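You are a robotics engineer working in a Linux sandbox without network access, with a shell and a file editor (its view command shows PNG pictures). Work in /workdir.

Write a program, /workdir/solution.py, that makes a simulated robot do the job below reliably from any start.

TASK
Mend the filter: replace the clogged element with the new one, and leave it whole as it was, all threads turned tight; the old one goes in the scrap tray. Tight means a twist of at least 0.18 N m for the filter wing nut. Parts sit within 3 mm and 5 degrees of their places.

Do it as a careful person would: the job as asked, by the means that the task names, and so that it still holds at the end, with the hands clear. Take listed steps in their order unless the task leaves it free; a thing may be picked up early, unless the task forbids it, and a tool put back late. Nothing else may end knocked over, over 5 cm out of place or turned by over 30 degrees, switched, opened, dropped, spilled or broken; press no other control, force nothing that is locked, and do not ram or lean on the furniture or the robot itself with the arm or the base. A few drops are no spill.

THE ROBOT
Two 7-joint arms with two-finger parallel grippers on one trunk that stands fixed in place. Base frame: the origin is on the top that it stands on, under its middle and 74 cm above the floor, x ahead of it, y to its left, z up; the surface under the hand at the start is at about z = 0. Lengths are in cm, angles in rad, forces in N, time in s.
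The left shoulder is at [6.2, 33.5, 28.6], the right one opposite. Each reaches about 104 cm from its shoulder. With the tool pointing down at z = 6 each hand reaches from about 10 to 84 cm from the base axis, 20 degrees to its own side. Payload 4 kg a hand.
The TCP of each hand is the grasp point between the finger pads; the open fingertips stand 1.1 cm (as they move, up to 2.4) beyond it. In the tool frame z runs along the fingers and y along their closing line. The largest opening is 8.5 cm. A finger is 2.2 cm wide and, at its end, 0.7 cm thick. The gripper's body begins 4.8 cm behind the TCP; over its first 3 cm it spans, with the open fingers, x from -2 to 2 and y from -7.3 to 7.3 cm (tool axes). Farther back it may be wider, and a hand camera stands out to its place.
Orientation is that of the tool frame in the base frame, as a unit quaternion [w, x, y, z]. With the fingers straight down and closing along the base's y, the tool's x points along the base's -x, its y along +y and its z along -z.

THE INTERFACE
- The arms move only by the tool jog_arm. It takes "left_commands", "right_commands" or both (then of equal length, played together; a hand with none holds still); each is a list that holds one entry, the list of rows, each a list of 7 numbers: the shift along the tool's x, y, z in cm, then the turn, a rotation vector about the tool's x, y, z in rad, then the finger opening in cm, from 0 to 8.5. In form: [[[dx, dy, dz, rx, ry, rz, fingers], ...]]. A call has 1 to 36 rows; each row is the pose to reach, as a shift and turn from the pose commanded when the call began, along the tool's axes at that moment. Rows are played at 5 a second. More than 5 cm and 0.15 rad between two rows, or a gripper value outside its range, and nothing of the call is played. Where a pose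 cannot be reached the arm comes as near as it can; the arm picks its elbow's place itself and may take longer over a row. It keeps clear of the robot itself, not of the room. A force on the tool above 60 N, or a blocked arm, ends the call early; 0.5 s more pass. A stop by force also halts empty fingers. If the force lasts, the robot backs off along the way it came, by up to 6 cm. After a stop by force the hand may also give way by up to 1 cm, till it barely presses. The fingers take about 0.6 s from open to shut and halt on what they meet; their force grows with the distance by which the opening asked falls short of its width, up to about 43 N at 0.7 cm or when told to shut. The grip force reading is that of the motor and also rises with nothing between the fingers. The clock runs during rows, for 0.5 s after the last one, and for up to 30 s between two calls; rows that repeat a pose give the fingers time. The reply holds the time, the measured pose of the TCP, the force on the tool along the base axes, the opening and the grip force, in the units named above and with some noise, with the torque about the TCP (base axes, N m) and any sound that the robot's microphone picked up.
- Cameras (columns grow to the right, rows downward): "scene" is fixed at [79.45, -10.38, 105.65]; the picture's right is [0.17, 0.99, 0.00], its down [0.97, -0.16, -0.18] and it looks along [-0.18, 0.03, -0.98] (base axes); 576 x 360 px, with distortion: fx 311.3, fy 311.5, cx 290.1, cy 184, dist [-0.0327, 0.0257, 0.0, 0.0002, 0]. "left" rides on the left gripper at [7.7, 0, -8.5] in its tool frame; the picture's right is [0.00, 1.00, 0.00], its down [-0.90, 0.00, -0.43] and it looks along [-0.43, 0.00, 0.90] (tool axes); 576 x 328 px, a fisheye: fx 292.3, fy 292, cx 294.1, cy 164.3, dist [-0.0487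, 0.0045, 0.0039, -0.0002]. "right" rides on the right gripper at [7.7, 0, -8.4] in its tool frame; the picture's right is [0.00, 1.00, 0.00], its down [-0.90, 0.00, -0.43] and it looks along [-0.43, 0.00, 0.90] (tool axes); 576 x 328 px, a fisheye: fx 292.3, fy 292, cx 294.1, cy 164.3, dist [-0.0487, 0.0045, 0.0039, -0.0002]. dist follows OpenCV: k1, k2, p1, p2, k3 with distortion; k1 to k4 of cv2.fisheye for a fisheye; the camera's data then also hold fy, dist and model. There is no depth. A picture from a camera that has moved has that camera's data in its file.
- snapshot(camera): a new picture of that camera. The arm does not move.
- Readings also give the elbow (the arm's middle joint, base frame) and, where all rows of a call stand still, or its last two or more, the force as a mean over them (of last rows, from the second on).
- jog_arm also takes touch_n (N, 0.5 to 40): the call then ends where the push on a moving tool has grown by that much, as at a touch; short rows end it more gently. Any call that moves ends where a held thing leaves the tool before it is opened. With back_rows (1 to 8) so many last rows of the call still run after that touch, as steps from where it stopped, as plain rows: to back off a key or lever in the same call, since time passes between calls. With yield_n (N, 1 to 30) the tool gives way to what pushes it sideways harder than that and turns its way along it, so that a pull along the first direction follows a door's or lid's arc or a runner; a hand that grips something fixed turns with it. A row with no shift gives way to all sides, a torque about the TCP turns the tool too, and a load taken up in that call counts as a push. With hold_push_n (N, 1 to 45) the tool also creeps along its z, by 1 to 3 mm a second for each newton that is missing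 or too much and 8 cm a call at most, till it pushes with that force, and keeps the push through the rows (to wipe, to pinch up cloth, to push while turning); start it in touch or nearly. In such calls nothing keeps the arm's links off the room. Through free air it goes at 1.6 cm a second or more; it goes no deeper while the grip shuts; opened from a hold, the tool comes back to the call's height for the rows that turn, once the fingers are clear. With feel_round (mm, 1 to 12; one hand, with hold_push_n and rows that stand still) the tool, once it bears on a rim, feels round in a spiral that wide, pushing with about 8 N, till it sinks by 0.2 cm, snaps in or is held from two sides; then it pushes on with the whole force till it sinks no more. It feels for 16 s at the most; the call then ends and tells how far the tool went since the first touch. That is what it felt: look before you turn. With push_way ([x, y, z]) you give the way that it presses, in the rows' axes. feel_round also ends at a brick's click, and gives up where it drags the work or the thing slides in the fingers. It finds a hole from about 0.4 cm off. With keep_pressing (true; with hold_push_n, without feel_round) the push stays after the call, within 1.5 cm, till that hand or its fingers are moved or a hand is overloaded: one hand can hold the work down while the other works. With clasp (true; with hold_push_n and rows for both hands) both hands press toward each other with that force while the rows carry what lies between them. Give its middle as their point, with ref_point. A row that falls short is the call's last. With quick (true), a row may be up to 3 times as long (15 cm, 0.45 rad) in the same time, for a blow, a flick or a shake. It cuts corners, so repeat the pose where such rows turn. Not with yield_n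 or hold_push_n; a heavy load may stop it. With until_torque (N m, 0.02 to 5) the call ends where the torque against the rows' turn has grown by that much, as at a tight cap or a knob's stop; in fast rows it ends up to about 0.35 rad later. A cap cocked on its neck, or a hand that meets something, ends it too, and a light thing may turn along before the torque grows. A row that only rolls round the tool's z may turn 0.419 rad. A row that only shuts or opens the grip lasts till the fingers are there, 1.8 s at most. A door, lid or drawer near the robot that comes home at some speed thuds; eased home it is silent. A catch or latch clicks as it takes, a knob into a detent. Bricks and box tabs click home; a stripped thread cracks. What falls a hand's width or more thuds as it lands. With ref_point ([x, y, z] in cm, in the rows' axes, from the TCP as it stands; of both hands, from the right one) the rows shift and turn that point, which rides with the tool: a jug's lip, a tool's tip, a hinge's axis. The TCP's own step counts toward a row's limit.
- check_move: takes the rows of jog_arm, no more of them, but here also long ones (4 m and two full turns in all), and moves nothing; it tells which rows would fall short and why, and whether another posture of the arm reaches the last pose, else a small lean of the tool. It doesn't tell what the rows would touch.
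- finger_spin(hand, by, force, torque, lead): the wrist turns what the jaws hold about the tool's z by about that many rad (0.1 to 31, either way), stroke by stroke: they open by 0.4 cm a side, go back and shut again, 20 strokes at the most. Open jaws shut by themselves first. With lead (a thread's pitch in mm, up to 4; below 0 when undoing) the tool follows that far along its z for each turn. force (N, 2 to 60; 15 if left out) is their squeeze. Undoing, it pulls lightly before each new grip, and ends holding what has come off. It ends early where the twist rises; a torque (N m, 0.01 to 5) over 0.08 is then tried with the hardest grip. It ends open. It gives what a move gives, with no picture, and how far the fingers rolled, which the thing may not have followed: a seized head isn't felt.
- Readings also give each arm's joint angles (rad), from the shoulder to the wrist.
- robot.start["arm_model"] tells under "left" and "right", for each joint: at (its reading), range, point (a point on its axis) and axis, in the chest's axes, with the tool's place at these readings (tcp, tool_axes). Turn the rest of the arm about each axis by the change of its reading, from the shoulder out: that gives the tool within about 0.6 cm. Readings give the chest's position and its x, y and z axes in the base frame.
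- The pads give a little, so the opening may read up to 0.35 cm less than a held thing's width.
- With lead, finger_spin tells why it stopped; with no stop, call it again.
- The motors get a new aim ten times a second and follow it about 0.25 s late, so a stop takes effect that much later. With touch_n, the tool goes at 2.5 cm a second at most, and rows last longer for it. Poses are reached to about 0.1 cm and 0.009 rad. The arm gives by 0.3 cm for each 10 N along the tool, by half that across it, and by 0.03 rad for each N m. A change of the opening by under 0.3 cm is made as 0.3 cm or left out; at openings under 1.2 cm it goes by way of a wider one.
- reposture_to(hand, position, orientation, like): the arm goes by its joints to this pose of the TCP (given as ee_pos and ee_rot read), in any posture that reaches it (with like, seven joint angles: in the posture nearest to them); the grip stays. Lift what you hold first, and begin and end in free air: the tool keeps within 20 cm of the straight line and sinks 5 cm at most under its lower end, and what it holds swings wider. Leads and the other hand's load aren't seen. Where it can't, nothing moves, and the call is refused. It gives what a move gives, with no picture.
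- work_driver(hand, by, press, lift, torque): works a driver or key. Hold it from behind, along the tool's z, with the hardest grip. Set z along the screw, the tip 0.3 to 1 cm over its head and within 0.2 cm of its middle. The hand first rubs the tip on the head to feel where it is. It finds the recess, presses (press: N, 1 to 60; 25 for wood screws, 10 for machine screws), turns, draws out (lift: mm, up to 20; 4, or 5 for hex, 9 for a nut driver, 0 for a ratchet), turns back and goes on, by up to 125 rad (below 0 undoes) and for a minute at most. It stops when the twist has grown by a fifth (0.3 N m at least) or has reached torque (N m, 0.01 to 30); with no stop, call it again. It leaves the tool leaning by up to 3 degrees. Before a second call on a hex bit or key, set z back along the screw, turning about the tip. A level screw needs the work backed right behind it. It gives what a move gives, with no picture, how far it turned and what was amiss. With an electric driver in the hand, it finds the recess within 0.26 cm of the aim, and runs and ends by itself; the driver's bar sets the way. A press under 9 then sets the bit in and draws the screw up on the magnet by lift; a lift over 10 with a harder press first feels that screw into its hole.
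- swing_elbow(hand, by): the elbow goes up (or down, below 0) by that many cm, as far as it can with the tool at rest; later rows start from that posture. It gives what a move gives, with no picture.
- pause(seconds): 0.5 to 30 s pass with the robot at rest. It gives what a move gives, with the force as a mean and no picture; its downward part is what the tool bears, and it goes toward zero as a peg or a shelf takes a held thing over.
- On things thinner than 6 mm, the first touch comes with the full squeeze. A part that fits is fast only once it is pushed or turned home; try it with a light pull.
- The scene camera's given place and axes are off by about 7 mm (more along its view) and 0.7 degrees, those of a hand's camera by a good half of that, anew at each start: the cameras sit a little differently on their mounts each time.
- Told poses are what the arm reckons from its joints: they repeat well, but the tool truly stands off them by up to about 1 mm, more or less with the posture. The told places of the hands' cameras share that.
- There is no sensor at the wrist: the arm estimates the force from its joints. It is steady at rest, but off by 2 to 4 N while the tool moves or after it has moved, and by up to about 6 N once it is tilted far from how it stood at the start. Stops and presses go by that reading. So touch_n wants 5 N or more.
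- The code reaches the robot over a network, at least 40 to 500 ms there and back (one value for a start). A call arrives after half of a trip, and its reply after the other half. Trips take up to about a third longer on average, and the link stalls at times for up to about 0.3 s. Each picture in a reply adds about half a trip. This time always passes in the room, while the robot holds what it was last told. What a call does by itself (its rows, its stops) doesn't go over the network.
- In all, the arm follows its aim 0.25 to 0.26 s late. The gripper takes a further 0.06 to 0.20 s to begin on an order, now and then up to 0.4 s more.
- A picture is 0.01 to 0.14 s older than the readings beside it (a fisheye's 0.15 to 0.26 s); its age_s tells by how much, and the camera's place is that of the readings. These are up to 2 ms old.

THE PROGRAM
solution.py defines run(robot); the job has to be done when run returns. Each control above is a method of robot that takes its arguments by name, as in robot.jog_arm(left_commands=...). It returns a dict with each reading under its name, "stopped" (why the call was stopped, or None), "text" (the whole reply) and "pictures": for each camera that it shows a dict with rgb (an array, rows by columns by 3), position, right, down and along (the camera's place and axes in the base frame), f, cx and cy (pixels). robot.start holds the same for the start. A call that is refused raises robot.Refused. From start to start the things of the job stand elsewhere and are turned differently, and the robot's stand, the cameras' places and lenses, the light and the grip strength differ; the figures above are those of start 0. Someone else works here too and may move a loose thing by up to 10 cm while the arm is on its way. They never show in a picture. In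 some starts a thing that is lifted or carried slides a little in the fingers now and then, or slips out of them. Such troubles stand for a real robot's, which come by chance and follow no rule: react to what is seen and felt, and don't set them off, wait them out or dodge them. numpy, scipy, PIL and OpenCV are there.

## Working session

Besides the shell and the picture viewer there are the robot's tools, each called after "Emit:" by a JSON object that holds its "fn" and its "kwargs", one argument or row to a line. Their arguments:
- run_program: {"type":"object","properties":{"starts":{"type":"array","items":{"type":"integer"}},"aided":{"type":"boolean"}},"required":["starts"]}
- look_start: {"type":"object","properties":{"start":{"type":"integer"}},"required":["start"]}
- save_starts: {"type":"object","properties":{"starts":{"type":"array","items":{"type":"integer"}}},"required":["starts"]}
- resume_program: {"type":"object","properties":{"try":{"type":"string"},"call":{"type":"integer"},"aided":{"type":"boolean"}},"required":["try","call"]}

Start 0 reads:
clock: 0.0
left_ee_pos: [36.37, 9.72, 37.62]
left_ee_rot: [0.0, -0.001, 1.0, 0.0]
left_wrist_force: [0.0, 0.0, 0.0]
left_torque: [0.0, 0.0, 0.0]
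left_finger_gap: 8.5
left_finger_force: 0.0
left_joint angles: [0.372, 0.183, -0.347, 1.445, 0.063, 1.525, 2.424]
left_elbow: [13.11, 30.82, 70.0]
right_ee_pos: [31.43, -20.71, 39.42]
right_ee_rot: [0.0, -0.001, 1.0, -0.002]
right_wrist_force: [0.0, 0.0, 0.0]
right_torque: [0.0, 0.0, 0.0]
right_finger_gap: 8.5
right_finger_force: 0.0
right_joint angles: [1.454, -0.157, 0.848, 1.672, 0.12, 1.576, 2.531]
right_elbow: [6.0, -39.2, 70.2]
chest position: [0.0, 0.01, 28.59]
chest axes: [[1.0, 0.0004, 0.0], [-0.0004, 1.0, 0.0], [0.0, 0.0, 1.0]]
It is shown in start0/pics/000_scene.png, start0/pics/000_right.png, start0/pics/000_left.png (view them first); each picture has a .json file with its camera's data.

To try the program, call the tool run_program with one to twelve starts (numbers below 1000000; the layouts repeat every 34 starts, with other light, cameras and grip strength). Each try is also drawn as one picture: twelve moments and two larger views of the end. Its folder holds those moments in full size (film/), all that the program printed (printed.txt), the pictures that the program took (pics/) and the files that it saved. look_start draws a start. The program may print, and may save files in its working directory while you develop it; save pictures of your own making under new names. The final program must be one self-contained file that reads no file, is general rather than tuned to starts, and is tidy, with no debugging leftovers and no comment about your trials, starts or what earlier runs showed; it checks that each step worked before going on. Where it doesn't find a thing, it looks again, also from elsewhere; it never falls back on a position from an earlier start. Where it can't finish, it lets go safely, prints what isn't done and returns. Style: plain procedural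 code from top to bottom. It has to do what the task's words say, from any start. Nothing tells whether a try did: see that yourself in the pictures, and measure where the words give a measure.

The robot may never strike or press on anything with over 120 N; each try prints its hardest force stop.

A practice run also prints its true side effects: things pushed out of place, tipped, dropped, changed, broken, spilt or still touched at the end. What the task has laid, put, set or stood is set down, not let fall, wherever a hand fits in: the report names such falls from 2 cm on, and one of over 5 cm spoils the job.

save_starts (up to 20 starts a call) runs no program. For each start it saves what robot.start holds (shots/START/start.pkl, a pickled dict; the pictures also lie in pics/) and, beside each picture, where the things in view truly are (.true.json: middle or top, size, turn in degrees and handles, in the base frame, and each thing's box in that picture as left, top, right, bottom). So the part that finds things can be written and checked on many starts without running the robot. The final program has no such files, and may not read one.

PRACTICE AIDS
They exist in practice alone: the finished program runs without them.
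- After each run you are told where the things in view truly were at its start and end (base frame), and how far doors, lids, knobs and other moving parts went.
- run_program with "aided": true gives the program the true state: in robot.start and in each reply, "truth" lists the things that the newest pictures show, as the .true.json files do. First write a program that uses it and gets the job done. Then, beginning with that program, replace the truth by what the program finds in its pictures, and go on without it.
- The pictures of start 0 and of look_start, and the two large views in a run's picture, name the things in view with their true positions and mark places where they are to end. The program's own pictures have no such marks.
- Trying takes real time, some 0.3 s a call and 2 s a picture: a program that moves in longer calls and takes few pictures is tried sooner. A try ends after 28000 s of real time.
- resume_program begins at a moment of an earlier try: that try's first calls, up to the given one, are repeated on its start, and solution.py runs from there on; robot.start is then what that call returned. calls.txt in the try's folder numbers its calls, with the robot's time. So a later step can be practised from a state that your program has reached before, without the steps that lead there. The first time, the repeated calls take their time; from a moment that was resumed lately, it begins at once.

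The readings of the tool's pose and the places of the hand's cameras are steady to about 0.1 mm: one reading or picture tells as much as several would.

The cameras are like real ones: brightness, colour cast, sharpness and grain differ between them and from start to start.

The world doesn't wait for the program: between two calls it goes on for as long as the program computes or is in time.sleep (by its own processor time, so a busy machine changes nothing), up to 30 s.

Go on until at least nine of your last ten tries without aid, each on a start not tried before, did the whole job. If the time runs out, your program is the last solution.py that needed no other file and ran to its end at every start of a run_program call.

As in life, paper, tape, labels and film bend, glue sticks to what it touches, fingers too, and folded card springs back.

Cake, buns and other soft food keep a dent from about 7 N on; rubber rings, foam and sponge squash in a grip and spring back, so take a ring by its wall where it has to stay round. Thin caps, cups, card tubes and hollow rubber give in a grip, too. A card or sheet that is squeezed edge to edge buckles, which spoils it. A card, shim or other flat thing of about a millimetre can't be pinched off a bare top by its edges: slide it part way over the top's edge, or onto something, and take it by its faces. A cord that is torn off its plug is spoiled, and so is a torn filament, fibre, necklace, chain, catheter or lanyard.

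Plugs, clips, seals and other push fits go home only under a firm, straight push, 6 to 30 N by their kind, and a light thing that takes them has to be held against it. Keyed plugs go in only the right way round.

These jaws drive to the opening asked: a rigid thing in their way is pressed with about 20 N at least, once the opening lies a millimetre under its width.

```bash
cd /workdir; ls -laR . | head -50; cat start0/pics/*.json; nproc; python3 -V; pip list 2>/dev/null | head -60
```

```text
.:
total 16
drwxr-xr-x  4 agent agent 4096 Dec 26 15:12 .
drwxr-xr-x 22 root  root  4096 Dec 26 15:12 ..
drwxr-xr-x  2 agent agent 4096 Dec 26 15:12 pics
drwxr-xr-x  3 agent agent 4096 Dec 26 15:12 start0

./pics:
total 8
drwxr-xr-x 2 agent agent 4096 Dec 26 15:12 .
drwxr-xr-x 4 agent agent 4096 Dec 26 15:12 ..

./start0:
total 12
drwxr-xr-x 3 agent agent 4096 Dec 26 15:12 .
drwxr-xr-x 4 agent agent 4096 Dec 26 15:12 ..
drwxr-xr-x 2 agent agent 4096 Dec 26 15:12 pics

./start0/pics:
total 852
drwxr-xr-x 2 agent agent   4096 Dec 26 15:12 .
drwxr-xr-x 3 agent agent   4096 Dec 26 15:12 ..
-rw-r--r-- 1 agent agent    269 Jan  1  1970 000_left.json
-rw-r--r-- 1 agent agent 277935 Jan  1  1970 000_left.png
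-rw-r--r-- 1 agent agent    271 Jan  1  1970 000_right.json
-rw-r--r-- 1 agent agent 265318 Jan  1  1970 000_right.png
-rw-r--r-- 1 agent agent    271 Jan  1  1970 000_scene.json
-rw-r--r-- 1 agent agent 305049 Jan  1  1970 000_scene.png
{"position": [28.6, 9.79, 46.16], "right": [-0.0013, 1.0, -0.0016], "down": [0.9026, 0.0019, 0.4305], "along": [0.4305, -0.0009, -0.9026], "f": 292.3, "cx": 294.1, "cy": 164.3, "fy": 292.0, "dist": [-0.0487, 0.0045, 0.0039, -0.0002], "model": "fisheye", "age_s": 0.213}{"position": [23.79, -20.78, 47.89], "right": [-0.0011, 1.0, -0.0055], "down": [0.9024, 0.0034, 0.4309], "along": [0.4309, -0.0045, -0.9023], "f": 292.3, "cx": 294.1, "cy": 164.3, "fy": 292.0, "dist": [-0.0487, 0.0045, 0.0039, -0.0002], "model": "fisheye", "age_s": 0.21}{"position": [79.45, -10.38, 105.65], "right": [0.1656, 0.9862, 0.0], "down": [0.9693, -0.1628, -0.1841], "along": [-0.1816, 0.0305, -0.9829], "f": 311.3, "cx": 290.1, "cy": 184.0, "fy": 311.5, "dist": [-0.0327, 0.0257, 0.0, 0.0002, 0], "model": "radial", "age_s": 0.096}2
Python 3.13.15
```

View /workdir/start0/pics/000_scene.png

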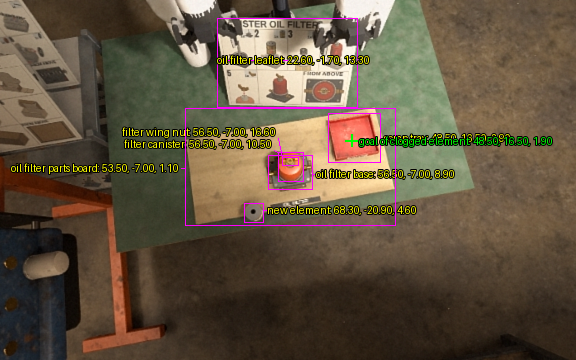

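View /workdir/start0/pics/000_right.png

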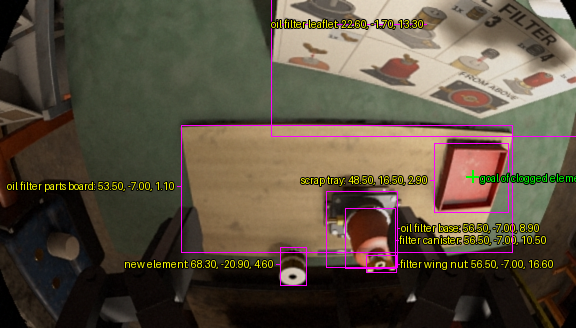

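View /workdir/start0/pics/000_left.png

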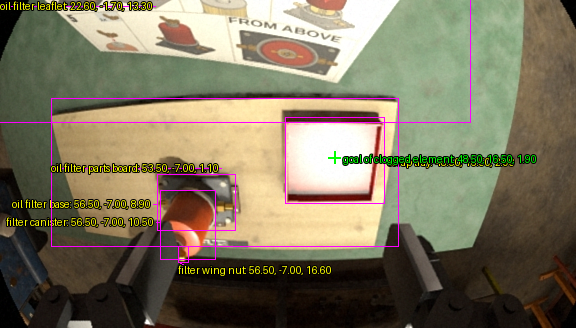

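Emit:
{"fn": "save_starts", "kwargs": {
  "starts": [0,1,2,3,4,5,6,7,8,9,10,11,12,13,14,15,16,17,18,19]
}}

```text
shots/0: start.pkl, pics/000_scene.true.json, pics/000_right.true.json, pics/000_left.true.json
shots/1: start.pkl, pics/000_scene.true.json, pics/000_right.true.json, pics/000_left.true.json
shots/2: start.pkl, pics/000_scene.true.json, pics/000_right.true.json, pics/000_left.true.json
shots/3: start.pkl, pics/000_scene.true.json, pics/000_right.true.json, pics/000_left.true.json
shots/4: start.pkl, pics/000_scene.true.json, pics/000_right.true.json, pics/000_left.true.json
shots/5: start.pkl, pics/000_scene.true.json, pics/000_right.true.json, pics/000_left.true.json
shots/6: start.pkl, pics/000_scene.true.json, pics/000_right.true.json, pics/000_left.true.json
shots/7: start.pkl, pics/000_scene.true.json, pics/000_right.true.json, pics/000_left.true.json
shots/8: start.pkl, pics/000_scene.true.json, pics/000_right.true.json, pics/000_left.true.json
shots/9: start.pkl, pics/000_scene.true.json, pics/000_right.true.json, pics/000_left.true.json
shots/10: start.pkl, pics/000_scene.true.json, pics/000_right.true.json, pics/000_left.true.json
shots/11: start.pkl, pics/000_scene.true.json, pics/000_right.true.json, pics/000_left.true.json
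shots/12: start.pkl, pics/000_scene.true.json, pics/000_right.true.json, pics/000_left.true.json
shots/13: start.pkl, pics/000_scene.true.json, pics/000_right.true.json, pics/000_left.true.json
shots/14: start.pkl, pics/000_scene.true.json, pics/000_right.true.json, pics/000_left.true.json
shots/15: start.pkl, pics/000_scene.true.json, pics/000_right.true.json, pics/000_left.true.json
shots/16: start.pkl, pics/000_scene.true.json, pics/000_right.true.json, pics/000_left.true.json
shots/17: start.pkl, pics/000_scene.true.json, pics/000_right.true.json, pics/000_left.true.json
shots/18: start.pkl, pics/000_scene.true.json, pics/000_right.true.json, pics/000_left.true.json
shots/19: start.pkl, pics/000_scene.true.json, pics/000_right.true.json, pics/000_left.true.json
```

Emit:
{"fn": "look_start", "kwargs": {
  "start": 1
}}

```text
clock: 0.0
left_ee_pos: [37.7, 48.16, 38.68]
left_ee_rot: [0.0, 0.001, 1.0, 0.0]
left_wrist_force: [0.0, 0.0, 0.0]
left_torque: [0.0, 0.0, 0.0]
left_finger_gap: 8.52
left_finger_force: 0.0
left_joint angles: [0.016, 0.084, 0.52, 1.524, -0.042, 1.545, -2.635]
left_elbow: [9.9, 33.6, 70.5]
right_ee_pos: [37.53, -2.62, 34.07]
right_ee_rot: [0.0, 0.0, 1.0, 0.0]
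right_wrist_force: [0.0, 0.0, 0.0]
right_torque: [0.0, 0.0, 0.0]
right_finger_gap: 8.52
right_finger_force: 0.1
right_joint angles: [0.749, 0.304, -0.023, 1.384, 0.007, 1.452, 2.37]
right_elbow: [15.6, -24.8, 68.69]
chest position: [-0.01, 0.0, 28.58]
chest axes: [[1.0, -0.0004, 0.0], [0.0004, 1.0, 0.0], [0.0, 0.0, 1.0]]
pictures: runs/002_start1/pics/000_scene.png, runs/002_start1/pics/000_right.png, runs/002_start1/pics/000_left.png
```

```bash
cd /workdir; ls -R shots/0 runs; cat shots/0/pics/000_scene.true.json; echo; python3 -c "
import pickle
d=pickle.load(open('shots/0/start.pkl','rb'))
for k,v in d.items():
    if k=='pictures':
        for c,p in v.items(): print(c,{a:(b.shape if a=='rgb' else b) for a,b in p.items()})
    else: print(k,':',v)
"; python3 -c "import cv2,scipy,numpy;print(cv2.__version__,scipy.__version__,numpy.__version__)"
```

```text
runs:
002_start1

runs/002_start1:
pics

runs/002_start1/pics:
000_left.json
000_left.png
000_right.json
000_right.png
000_scene.json
000_scene.png

shots/0:
pics
start.pkl

shots/0/pics:
000_left.json
000_left.png
000_left.true.json
000_right.json
000_right.png
000_right.true.json
000_scene.json
000_scene.png
000_scene.true.json
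{"time_s": 0.0, "things": [{"name": "new element", "centre": [68.3, -20.9, 4.6], "size": [5.4, 5.1, 6.2], "yaw": 29.0, "tilt": 0, "foot_top_z": [1.5, 7.7], "box": [244, 203, 263, 222]}, {"name": "filter canister", "centre": [56.5, -7.0, 10.5], "size": [7.5, 7.5, 10.0], "yaw": 90.0, "tilt": 0, "foot_top_z": [5.5, 15.5], "box": [278, 152, 303, 181]}, {"name": "filter wing nut", "centre": [56.5, -7.0, 16.6], "size": [4.6, 1.8, 2.3], "yaw": 90.0, "tilt": 0, "foot_top_z": [15.5, 17.8], "box": [282, 157, 298, 165]}, {"name": "scrap tray", "top": [48.5, 16.5, 1.9], "size": [13.8, 12.8], "yaw": 90.0}, {"name": "oil filter leaflet", "centre": [22.6, -1.7, 13.3], "size": [42.0, 19.3, 26.5], "yaw": 79.0, "tilt": 0, "foot_top_z": [0.0, 26.5], "box": [217, 18, 357, 107]}, {"name": "scrap tray", "centre": [48.5, 16.5, 2.9], "size": [15.0, 14.0, 2.8], "yaw": 90.0, "tilt": 0, "foot_top_z": [1.5, 4.3], "box": [328, 113, 380, 162]}, {"name": "oil filter base", "centre": [56.5, -7.0, 8.9], "size": [14.4, 9.6, 14.7], "yaw": 90.0, "tilt": 0, "foot_top_z": [1.5, 16.2], "box": [268, 155, 312, 189]}, {"name": "oil filter parts board", "centre": [53.5, -7.0, 1.1], "size": [68.0, 30.0, 2.2], "yaw": 90.0, "tilt": 0, "foot_top_z": [0.0, 2.2], "box": [185, 108, 395, 225]}]}
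stopped : None
text : clock: 0.0
left_ee_pos: [36.37, 9.72, 37.62]
left_ee_rot: [0.0, -0.001, 1.0, 0.0]
left_wrist_force: [0.0, 0.0, 0.0]
left_torque: [0.0, 0.0, 0.0]
left_finger_gap: 8.5
left_finger_force: 0.0
left_joint angles: [0.372, 0.183, -0.347, 1.445, 0.063, 1.525, 2.424]
left_elbow: [13.11, 30.82, 70.0]
right_ee_pos: [31.43, -20.71, 39.42]
right_ee_rot: [0.0, -0.001, 1.0, -0.002]
right_wrist_force: [0.0, 0.0, 0.0]
right_torque: [0.0, 0.0, 0.0]
right_finger_gap: 8.5
right_finger_force: 0.0
right_joint angles: [1.454, -0.157, 0.848, 1.672, 0.12, 1.576, 2.531]
right_elbow: [6.0, -39.2, 70.2]
chest position: [0.0, 0.01, 28.59]
chest axes: [[1.0, 0.0004, 0.0], [-0.0004, 1.0, 0.0], [0.0, 0.0, 1.0]]
clock : 0.0
left_ee_pos : [36.37, 9.72, 37.62]
left_ee_rot : [0.0, -0.001, 1.0, 0.0]
left_wrist_force : [0.0, 0.0, 0.0]
left_torque : [0.0, 0.0, 0.0]
left_finger_gap : 8.5
left_finger_force : 0.0
left_joint angles : [0.372, 0.183, -0.347, 1.445, 0.063, 1.525, 2.424]
left_elbow : [13.11, 30.82, 70.0]
right_ee_pos : [31.43, -20.71, 39.42]
right_ee_rot : [0.0, -0.001, 1.0, -0.002]
right_wrist_force : [0.0, 0.0, 0.0]
right_torque : [0.0, 0.0, 0.0]
right_finger_gap : 8.5
right_finger_force : 0.0
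right_joint angles : [1.454, -0.157, 0.848, 1.672, 0.12, 1.576, 2.531]
right_elbow : [6.0, -39.2, 70.2]
chest position : [0.0, 0.01, 28.59]
chest axes : [[1.0, 0.0004, 0.0], [-0.0004, 1.0, 0.0], [0.0, 0.0, 1.0]]
scene {'position': array([ 79.45, -10.38, 105.65]), 'right': array([0.1656, 0.9862, 0.    ]), 'down': array([ 0.9693, -0.1628, -0.1841]), 'along': array([-0.1816,  0.0305, -0.9829]), 'f': 311.3, 'cx': 290.1, 'cy': 184.0, 'fy': 311.5, 'dist': array([-0.0327,  0.0257,  0.    ,  0.0002,  0.    ]), 'model': 'radial', 'age_s': 0.096, 'rgb': (360, 576, 3)}
right {'position': array([ 23.79, -20.78,  47.89]), 'right': array([-0.0011,  1.    , -0.0055]), 'down': array([0.9024, 0.0034, 0.4309]), 'along': array([ 0.4309, -0.0045, -0.9023]), 'f': 292.3, 'cx': 294.1, 'cy': 164.3, 'fy': 292.0, 'dist': array([-0.0487,  0.0045,  0.0039, -0.0002]), 'model': 'fisheye', 'age_s': 0.21, 'rgb': (328, 576, 3)}
left {'position': array([28.6 ,  9.79, 46.16]), 'right': array([-0.0013,  1.    , -0.0016]), 'down': array([0.9026, 0.0019, 0.4305]), 'along': array([ 4.305e-01, -9.000e-04, -9.026e-01]), 'f': 292.3, 'cx': 294.1, 'cy': 164.3, 'fy': 292.0, 'dist': array([-0.0487,  0.0045,  0.0039, -0.0002]), 'model': 'fisheye', 'age_s': 0.213, 'rgb': (328, 576, 3)}
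arm_model : {'left': {'at': [0.37193, 0.18274, -0.34784, 1.44548, 0.06231, 1.52472, 2.42356], 'range': [[-3.05433, 3.05433], [-2.19911, 2.19911], [-3.05433, 3.05433], [0.03491, 2.53073], [-3.05433, 3.05433], [-2.04204, 2.04204], [-3.05433, 3.05433]], 'point': [[6.0, 33.0, -12.83], [6.2, 33.5, 0.0], [9.99, 32.71, 20.69], [13.13, 30.83, 41.42], [28.41, 16.67, 40.49], [36.37, 9.7, 39.99], [36.36, 9.69, 23.25]], 'axis': [[0.0, 0.0, -1.0], [0.3635, 0.9316, 0.0], [0.1693, -0.0661, 0.9833], [0.6539, 0.754, -0.0619], [0.7527, -0.6567, -0.0466], [0.6574, 0.7535, 0.0003], [-0.0001, 0.0006, -1.0]], 'slides': [False, False, False, False, False, False, False], 'tcp': [36.35, 9.7, 9.04], 'tool_axes': [[-1.0, -0.0007, 0.0001], [-0.0007, 1.0, 0.0006], [-0.0001, 0.0006, -1.0]]}, 'right': {'at': [1.45299, -0.15795, 0.84806, 1.6722, 0.1213, 1.57533, 2.53125], 'range': [[-3.05433, 3.05433], [-2.19911, 2.19911], [-3.05433, 3.05433], [0.03491, 2.53073], [-3.05433, 3.05433], [-2.04204, 2.04204], [-3.05433, 3.05433]], 'point': [[6.0, -33.0, -12.83], [6.53, -33.06, 0.0], [6.78, -36.42, 20.78], [6.03, -39.19, 41.63], [22.74, -26.72, 41.78], [31.41, -20.63, 41.81], [31.41, -20.67, 25.07]], 'axis': [[0.0, 0.0, 1.0], [-0.9931, 0.1175, 0.0], [0.0185, 0.1562, -0.9876], [-0.5698, 0.8132, 0.118], [-0.8192, -0.5735, -0.0034], [-0.5735, 0.8192, -0.003], [-0.0008, 0.0031, 1.0]], 'slides': [False, False, False, False, False, False, False], 'tcp': [31.42, -20.71, 10.86], 'tool_axes': [[-1.0, -0.0005, -0.0008], [-0.0005, 1.0, -0.0031], [0.0008, -0.0031, -1.0]]}}
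4.12.0 1.16.1 2.3.5
```

Emit:
{"fn": "save_starts", "kwargs": {
  "starts": [20,21,22,23,24,25,26,27,28,29,30,31,32,33]
}}

```text
shots/20: start.pkl, pics/000_scene.true.json, pics/000_right.true.json, pics/000_left.true.json
shots/21: start.pkl, pics/000_scene.true.json, pics/000_right.true.json, pics/000_left.true.json
shots/22: start.pkl, pics/000_scene.true.json, pics/000_right.true.json, pics/000_left.true.json
shots/23: start.pkl, pics/000_scene.true.json, pics/000_right.true.json, pics/000_left.true.json
shots/24: start.pkl, pics/000_scene.true.json, pics/000_right.true.json, pics/000_left.true.json
shots/25: start.pkl, pics/000_scene.true.json, pics/000_right.true.json, pics/000_left.true.json
shots/26: start.pkl, pics/000_scene.true.json, pics/000_right.true.json, pics/000_left.true.json
shots/27: start.pkl, pics/000_scene.true.json, pics/000_right.true.json, pics/000_left.true.json
shots/28: start.pkl, pics/000_scene.true.json, pics/000_right.true.json, pics/000_left.true.json
shots/29: start.pkl, pics/000_scene.true.json, pics/000_right.true.json, pics/000_left.true.json
shots/30: start.pkl, pics/000_scene.true.json, pics/000_right.true.json, pics/000_left.true.json
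shots/31: start.pkl, pics/000_scene.true.json, pics/000_right.true.json, pics/000_left.true.json
shots/32: start.pkl, pics/000_scene.true.json, pics/000_right.true.json, pics/000_left.true.json
shots/33: start.pkl, pics/000_scene.true.json, pics/000_right.true.json, pics/000_left.true.json
```

```bash
cd /workdir; mkdir -p dev; cat > dev/tab.py <<'E'
import json,pickle,glob
for s in range(34):
    th={}
    for c in ['left','right','scene']:
        for t in json.load(open(f'shots/{s}/pics/000_{c}.true.json'))['things']:
            if 'centre' in t: th[t['name']]=t
    d=pickle.load(open(f'shots/{s}/start.pkl','rb'))
    print(s,'L',d['left_ee_pos'],'R',d['right_ee_pos'],'cam',d['pictures']['scene']['position'], 'chest',d['chest position'])
    for n,t in th.items(): print('    ',n,t['centre'],t['size'],t['yaw'],t['foot_top_z'])
E
python3 dev/tab.py | head -150
python3 -c "
from PIL import Image
for k in range(3):
    W=Image.new('RGB',(576*3,360*4))
    for i in range(12):
        s=k*12+i
        if s<34: W.paste(Image.open(f'shots/{s}/pics/000_scene.png'),(576*(i%3),360*(i//3)))
    W.save(f'dev/sc{k}.png')
"
```

```text
0 L [36.37, 9.72, 37.62] R [31.43, -20.71, 39.42] cam [ 79.45 -10.38 105.65] chest [0.0, 0.01, 28.59]
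     new element [68.3, -20.9, 4.6] [5.4, 5.1, 6.2] 29.0 [1.5, 7.7]
     filter canister [56.5, -7.0, 10.5] [7.5, 7.5, 10.0] 90.0 [5.5, 15.5]
     filter wing nut [56.5, -7.0, 16.6] [4.6, 1.8, 2.3] 90.0 [15.5, 17.8]
     oil filter leaflet [22.6, -1.7, 13.3] [42.0, 19.3, 26.5] 79.0 [0.0, 26.5]
     scrap tray [48.5, 16.5, 2.9] [15.0, 14.0, 2.8] 90.0 [1.5, 4.3]
     oil filter base [56.5, -7.0, 8.9] [14.4, 9.6, 14.7] 90.0 [1.5, 16.2]
     oil filter parts board [53.5, -7.0, 1.1] [68.0, 30.0, 2.2] 90.0 [0.0, 2.2]
1 L [37.7, 48.16, 38.68] R [37.53, -2.62, 34.07] cam [ 60.2   39.37 104.28] chest [-0.01, 0.0, 28.58]
     new element [72.7, 26.4, 4.6] [5.4, 5.1, 6.2] 180.0 [1.5, 7.7]
     filter canister [47.0, 21.5, 10.5] [7.5, 7.5, 10.0] 180.0 [5.5, 15.5]
     filter wing nut [47.0, 21.5, 16.6] [4.6, 1.8, 2.3] 180.0 [15.5, 17.8]
     oil filter leaflet [45.1, -14.2, 13.3] [42.0, 19.3, 26.5] -176.0 [0.0, 26.5]
     scrap tray [23.5, 13.5, 2.9] [15.0, 14.0, 2.8] 180.0 [1.5, 4.3]
     oil filter base [47.0, 21.5, 8.9] [14.4, 9.6, 14.7] 180.0 [1.5, 16.2]
     oil filter parts board [47.0, 18.5, 1.1] [68.0, 30.0, 2.2] 180.0 [0.0, 2.2]
2 L [36.83, 7.69, 38.49] R [31.33, -20.78, 41.23] cam [ 80.58   2.38 100.63] chest [0.0, 0.01, 28.59]
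     new element [58.7, -22.4, 4.6] [5.4, 5.1, 6.2] 100.0 [1.5, 7.7]
     filter canister [56.5, -7.0, 10.5] [7.5, 7.5, 10.0] 90.0 [5.5, 15.5]
     filter wing nut [56.5, -7.0, 16.6] [4.6, 1.8, 2.3] 90.0 [15.5, 17.8]
     oil filter leaflet [25.3, 5.2, 13.3] [42.0, 19.3, 26.5] 95.0 [0.0, 26.5]
     scrap tray [48.5, 16.5, 2.9] [15.0, 14.0, 2.8] 90.0 [1.5, 4.3]
     oil filter base [56.5, -7.0, 8.9] [14.4, 9.6, 14.7] 90.0 [1.5, 16.2]
     oil filter parts board [53.5, -7.0, 1.1] [68.0, 30.0, 2.2] 90.0 [0.0, 2.2]
3 L [33.43, 17.22, 38.16] R [33.36, -17.37, 42.69] cam [ 72.28  18.9  103.35] chest [0.0, -0.0, 28.59]
     new element [66.7, -14.9, 4.6] [5.4, 5.1, 6.2] -123.0 [1.5, 7.7]
     filter canister [44.9, -0.4, 10.5] [7.5, 7.5, 10.0] 135.0 [5.5, 15.5]
     filter wing nut [44.9, -0.4, 16.6] [4.6, 1.8, 2.3] 135.0 [15.5, 17.8]
     oil filter leaflet [24.7, -23.6, 13.3] [42.0, 19.3, 26.5] 133.0 [0.0, 26.5]
     scrap tray [22.6, 10.6, 2.9] [15.0, 14.0, 2.8] 135.0 [1.5, 4.3]
     oil filter base [44.9, -0.4, 8.9] [14.4, 9.6, 14.7] 135.0 [1.5, 16.2]
     oil filter parts board [42.8, -2.5, 1.1] [68.0, 30.0, 2.2] 135.0 [0.0, 2.2]
4 L [38.82, 49.23, 35.01] R [37.55, -2.16, 35.8] cam [ 78.62  53.57 137.74] chest [0.0, -0.0, 28.58]
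     new element [74.5, 23.8, 4.6] [5.4, 5.1, 6.2] 145.0 [1.5, 7.7]
     filter canister [57.0, 26.5, 10.5] [7.5, 7.5, 10.0] 180.0 [5.5, 15.5]
     filter wing nut [57.0, 26.5, 16.6] [4.6, 1.8, 2.3] 180.0 [15.5, 17.8]
     oil filter leaflet [62.0, -10.1, 13.3] [42.0, 19.3, 26.5] 164.0 [0.0, 26.5]
     scrap tray [33.5, 18.5, 2.9] [15.0, 14.0, 2.8] 180.0 [1.5, 4.3]
     oil filter base [57.0, 26.5, 8.9] [14.4, 9.6, 14.7] 180.0 [1.5, 16.2]
5 L [34.55, 14.81, 38.5] R [35.38, -12.55, 39.16] cam [ 75.66  12.15 111.08] chest [-0.01, -0.0, 28.58]
     new element [67.3, -3.4, 4.6] [5.4, 5.1, 6.2] -133.0 [1.5, 7.7]
     filter canister [56.5, 3.0, 10.5] [7.5, 7.5, 10.0] 90.0 [5.5, 15.5]
     filter wing nut [56.5, 3.0, 16.6] [4.6, 1.8, 2.3] 90.0 [15.5, 17.8]
     oil filter leaflet [20.5, -3.7, 13.3] [42.0, 19.3, 26.5] 88.0 [0.0, 26.5]
     scrap tray [48.5, 26.5, 2.9] [15.0, 14.0, 2.8] 90.0 [1.5, 4.3]
     oil filter base [56.5, 3.0, 8.9] [14.4, 9.6, 14.7] 90.0 [1.5, 16.2]
     oil filter parts board [53.5, 3.0, 1.1] [68.0, 30.0, 2.2] 90.0 [0.0, 2.2]
6 L [41.8, 19.39, 36.06] R [36.26, -9.92, 38.95] cam [88.51 63.32 74.94] chest [0.0, -0.01, 28.59]
     new element [57.6, -17.6, 4.6] [5.4, 5.1, 6.2] -56.0 [1.5, 7.7]
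     filter canister [56.5, 3.0, 10.5] [7.5, 7.5, 10.0] 90.0 [5.5, 15.5]
     filter wing nut [56.5, 3.0, 16.6] [4.6, 1.8, 2.3] 90.0 [15.5, 17.8]
     oil filter leaflet [25.6, 14.8, 13.3] [42.0, 19.3, 26.5] 87.0 [0.0, 26.5]
     scrap tray [48.5, 26.5, 2.9] [15.0, 14.0, 2.8] 90.0 [1.5, 4.3]
     oil filter base [56.5, 3.0, 8.9] [14.4, 9.6, 14.7] 90.0 [1.5, 16.2]
     oil filter parts board [53.5, 3.0, 1.1] [68.0, 30.0, 2.2] 90.0 [0.0, 2.2]
7 L [34.07, 15.78, 43.67] R [35.76, -11.91, 37.8] cam [ 58.8   17.49 106.19] chest [-0.01, 0.0, 28.59]
     new element [60.8, -12.0, 4.6] [5.4, 5.1, 6.2] -44.0 [1.5, 7.7]
     filter canister [48.4, 3.2, 10.5] [7.5, 7.5, 10.0] 135.0 [5.5, 15.5]
     filter wing nut [48.4, 3.2, 16.6] [4.6, 1.8, 2.3] 135.0 [15.5, 17.8]
     oil filter leaflet [27.2, -26.2, 13.3] [42.0, 19.3, 26.5] 132.0 [0.0, 26.5]
     oil filter base [48.4, 3.2, 8.9] [14.4, 9.6, 14.7] 135.0 [1.5, 16.2]
     oil filter parts board [46.3, 1.1, 1.1] [68.0, 30.0, 2.2] 135.0 [0.0, 2.2]
     scrap tray [26.2, 14.1, 2.9] [15.0, 14.0, 2.8] 135.0 [1.5, 4.3]
8 L [48.14, 40.24, 37.32] R [37.34, -4.14, 39.26] cam [103.96  -4.85  87.07] chest [0.0, -0.01, 28.59]
     new element [57.3, 10.6, 4.6] [5.4, 5.1, 6.2] 49.0 [1.5, 7.7]
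     filter canister [44.9, 6.7, 10.5] [7.5, 7.5, 10.0] 135.0 [5.5, 15.5]
     filter wing nut [44.9, 6.7, 16.6] [4.6, 1.8, 2.3] 135.0 [15.5, 17.8]
     oil filter leaflet [23.4, -20.2, 13.3] [42.0, 19.3, 26.5] 122.0 [0.0, 26.5]
     oil filter base [44.9, 6.7, 8.9] [14.4, 9.6, 14.7] 135.0 [1.5, 16.2]
     oil filter parts board [42.8, 4.6, 1.1] [68.0, 30.0, 2.2] 135.0 [0.0, 2.2]
9 L [36.74, 8.03, 37.59] R [47.09, -27.26, 32.96] cam [ 74.73  -0.29 100.86] chest [0.0, -0.03, 28.58]
     new element [55.2, -21.3, 4.6] [5.4, 5.1, 6.2] 151.0 [1.5, 7.7]
     filter canister [56.5, -7.0, 10.5] [7.5, 7.5, 10.0] 90.0 [5.5, 15.5]
     filter wing nut [56.5, -7.0, 16.6] [4.6, 1.8, 2.3] 90.0 [15.5, 17.8]
     oil filter leaflet [21.8, 3.6, 13.3] [42.0, 19.3, 26.5] 83.0 [0.0, 26.5]
     oil filter base [56.5, -7.0, 8.9] [14.4, 9.6, 14.7] 90.0 [1.5, 16.2]
     scrap tray [48.5, 16.5, 2.9] [15.0, 14.0, 2.8] 90.0 [1.5, 4.3]
     oil filter parts board [53.5, -7.0, 1.1] [68.0, 30.0, 2.2] 90.0 [0.0, 2.2]
10 L [33.76, 16.62, 43.17] R [33.64, -16.86, 40.82] cam [73.4  22.02 99.45] chest [0.01, 0.0, 28.58]
     new element [62.4, -16.1, 4.6] [5.4, 5.1, 6.2] 109.0 [1.5, 7.7]
     filter canister [52.0, -0.4, 10.5] [7.5, 7.5, 10.0] 135.0 [5.5, 15.5]
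     filter wing nut [52.0, -0.4, 16.6] [4.6, 1.8, 2.3] 135.0 [15.5, 17.8]
     oil filter leaflet [32.7, -31.4, 13.3] [42.0, 19.3, 26.5] 144.0 [0.0, 26.5]
     scrap tray [29.7, 10.6, 2.9] [15.0, 14.0, 2.8] 135.0 [1.5, 4.3]
     oil filter base [52.0, -0.4, 8.9] [14.4, 9.6, 14.7] 135.0 [1.5, 16.2]
11 L [34.54, 14.92, 41.41] R [36.76, -8.02, 41.49] cam [ 72.49  21.33 107.84] chest [-0.01, 0.0, 28.58]
     new element [67.9, -5.3, 4.6] [5.4, 5.1, 6.2] 24.0 [1.5, 7.7]
     filter canister [56.5, 3.0, 10.5] [7.5, 7.5, 10.0] 90.0 [5.5, 15.5]
     filter wing nut [56.5, 3.0, 16.6] [4.6, 1.8, 2.3] 90.0 [15.5, 17.8]
     oil filter leaflet [22.8, -5.0, 13.3] [42.0, 19.3, 26.5] 97.0 [0.0, 26.5]
     scrap tray [48.5, 26.5, 2.9] [15.0, 14.0, 2.8] 90.0 [1.5, 4.3]
     oil filter base [56.5, 3.0, 8.9] [14.4, 9.6, 14.7] 90.0 [1.5, 16.2]
12 L [35.72, 11.8, 41.73] R [33.46, -17.16, 38.56] cam [ 75.5    5.3  110.04] chest [-0.0, 0.01, 28.59]
     new element [74.9, -10.5, 4.6] [5.4, 5.1, 6.2] -40.0 [1.5, 7.7]
     filter canister [52.0, -0.4, 10.5] [7.5, 7.5, 10.0] 135.0 [5.5, 15.5]
     filter wing nut [52.0, -0.4, 16.6] [4.6, 1.8, 2.3] 135.0 [15.5, 17.8]
     oil filter leaflet [33.7, -32.4, 13.3] [42.0, 19.3, 26.5] 122.0 [0.0, 26.5]
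     scrap tray [29.7, 10.6, 2.9] [15.0, 14.0, 2.8] 135.0 [1.5, 4.3]
     oil filter base [52.0, -0.4, 8.9] [14.4, 9.6, 14.7] 135.0 [1.5, 16.2]
     oil filter parts board [49.9, -2.5, 1.1] [68.0, 30.0, 2.2] 135.0 [0.0, 2.2]
13 L [43.67, 14.42, 34.57] R [35.67, -12.0, 42.91] cam [ 73.1    5.82 106.34] chest [0.01, 0.0, 28.59]
     new element [64.5, -9.3, 4.6] [5.4, 5.1, 6.2] -32.0 [1.5, 7.7]
     filter canister [52.0, -0.4, 10.5] [7.5, 7.5, 10.0] 135.0 [5.5, 15.5]
     filter wing nut [52.0, -0.4, 16.6] [4.6, 1.8, 2.3] 135.0 [15.5, 17.8]
     oil filter base [52.0, -0.4, 8.9] [14.4, 9.6, 14.7] 135.0 [1.5, 16.2]
     scrap tray [29.7, 10.6, 2.9] [15.0, 14.0, 2.8] 135.0 [1.5, 4.3]
     oil filter parts board [49.9, -2.5, 1.1] [68.0, 30.0, 2.2] 135.0 [0.0, 2.2]
     oil filter leaflet [35.8, -32.6, 13.3] [42.0, 19.3, 26.5] 138.0 [0.0, 26.5]
14 L [35.38, 12.77, 37.98] R [40.93, -20.98, 34.61] cam [ 79.75  -1.41 106.76] chest [-0.01, 0.01, 28.6]
     new element [68.1, -10.9, 4.6] [5.4, 5.1, 6.2] 113.0 [1.5, 7.7]
     filter canister [56.5, -7.0, 10.5] [7.5, 7.5, 10.0] 90.0 [5.5, 15.5]
     filter wing nut [56.5, -7.0, 16.6] [4.6, 1.8, 2.3] 90.0 [15.5, 17.8]
     oil filter leaflet [20.6, 2.4, 13.3] [42.0, 19.3, 26.5] 101.0 [0.0, 26.5]
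     oil filter base [56.5, -7.0, 8.9] [14.4, 9.6, 14.7] 90.0 [1.5, 16.2]
     scrap tray [48.5, 16.5, 2.9] [15.0, 14.0, 2.8] 90.0 [1.5, 4.3]
     oil filter parts board [53.5, -7.0, 1.1] [68.0, 30.0, 2.2] 90.0 [0.0, 2.2]
15 L [35.81, 11.68, 37.2] R [33.73, -16.66, 40.86] cam [ 74.59   2.88 105.64] chest [0.01, -0.0, 28.57]
     new element [62.2, -19.5, 4.6] [5.4, 5.1, 6.2] -139.0 [1.5, 7.7]
     filter canister [51.5, -2.0, 10.5] [7.5, 7.5, 10.0] 90.0 [5.5, 15.5]
     filter wing nut [51.5, -2.0, 16.6] [4.6, 1.8, 2.3] 90.0 [15.5, 17.8]
     oil filter leaflet [20.6, 4.4, 13.3] [42.0, 19.3, 26.5] 93.0 [0.0, 26.5]
     scrap tray [43.5, 21.5, 2.9] [15.0, 14.0, 2.8] 90.0 [1.5, 4.3]
     oil filter base [51.5, -2.0, 8.9] [14.4, 9.6, 14.7] 90.0 [1.5, 16.2]
     oil filter parts board [48.5, -2.0, 1.1] [68.0, 30.0, 2.2] 90.0 [0.0, 2.2]
16 L [31.81, 20.05, 43.16] R [43.47, -15.02, 34.88] cam [ 78.61  29.93 104.01] chest [-0.01, -0.0, 28.6]
     new element [67.1, -9.1, 4.6] [5.4, 5.1, 6.2] -172.0 [1.5, 7.7]
     filter canister [56.5, 3.0, 10.5] [7.5, 7.5, 10.0] 90.0 [5.5, 15.5]
     filter wing nut [56.5, 3.0, 16.6] [4.6, 1.8, 2.3] 90.0 [15.5, 17.8]
     oil filter leaflet [19.9, -3.4, 13.3] [42.0, 19.3, 26.5] 100.0 [0.0, 26.5]
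     oil filter base [56.5, 3.0, 8.9] [14.4, 9.6, 14.7] 90.0 [1.5, 16.2]
     oil filter parts board [53.5, 3.0, 1.1] [68.0, 30.0, 2.2] 90.0 [0.0, 2.2]
     scrap tray [48.5, 26.5, 2.9] [15.0, 14.0, 2.8] 90.0 [1.5, 4.3]
17 L [32.54, 18.87, 41.44] R [36.02, -10.8, 35.75] cam [81.77  1.83 98.87] chest [-0.01, 0.01, 28.6]
     new element [67.7, 0.4, 4.6] [5.4, 5.1, 6.2] 113.0 [1.5, 7.7]
     filter canister [52.0, -0.4, 10.5] [7.5, 7.5, 10.0] 135.0 [5.5, 15.5]
     filter wing nut [52.0, -0.4, 16.6] [4.6, 1.8, 2.3] 135.0 [15.5, 17.8]
     oil filter leaflet [27.0, -23.1, 13.3] [42.0, 19.3, 26.5] 148.0 [0.0, 26.5]
     oil filter base [52.0, -0.4, 8.9] [14.4, 9.6, 14.7] 135.0 [1.5, 16.2]
     oil filter parts board [49.9, -2.5, 1.1] [68.0, 30.0, 2.2] 135.0 [0.0, 2.2]
     scrap tray [29.7, 10.6, 2.9] [15.0, 14.0, 2.8] 135.0 [1.5, 4.3]
18 L [36.69, 8.31, 39.82] R [31.85, -20.15, 40.76] cam [ 83.99  20.61 102.44] chest [0.0, -0.0, 28.59]
     new element [68.4, -13.7, 4.6] [5.4, 5.1, 6.2] -31.0 [1.5, 7.7]
     filter canister [56.5, -7.0, 10.5] [7.5, 7.5, 10.0] 90.0 [5.5, 15.5]
     filter wing nut [56.5, -7.0, 16.6] [4.6, 1.8, 2.3] 90.0 [15.5, 17.8]
     oil filter leaflet [21.4, -2.7, 13.3] [42.0, 19.3, 26.5] 99.0 [0.0, 26.5]
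     scrap tray [48.5, 16.5, 2.9] [15.0, 14.0, 2.8] 90.0 [1.5, 4.3]
     oil filter base [56.5, -7.0, 8.9] [14.4, 9.6, 14.7] 90.0 [1.5, 16.2]
19 L [46.0, 42.61, 34.09] R [36.81, -7.77, 39.76] cam [ 91.95  16.17 108.29] chest [0.02, 0.02, 28.57]
     new element [67.3, 0.1, 4.6] [5.4, 5.1, 6.2] 108.0 [1.5, 7.7]
     filter canister [56.5, 13.0, 10.5] [7.5, 7.5, 10.0] 90.0 [5.5, 15.5]Exception ignored on flushing sys.stdout:
BrokenPipeError: [Errno 32] Broken pipe
```

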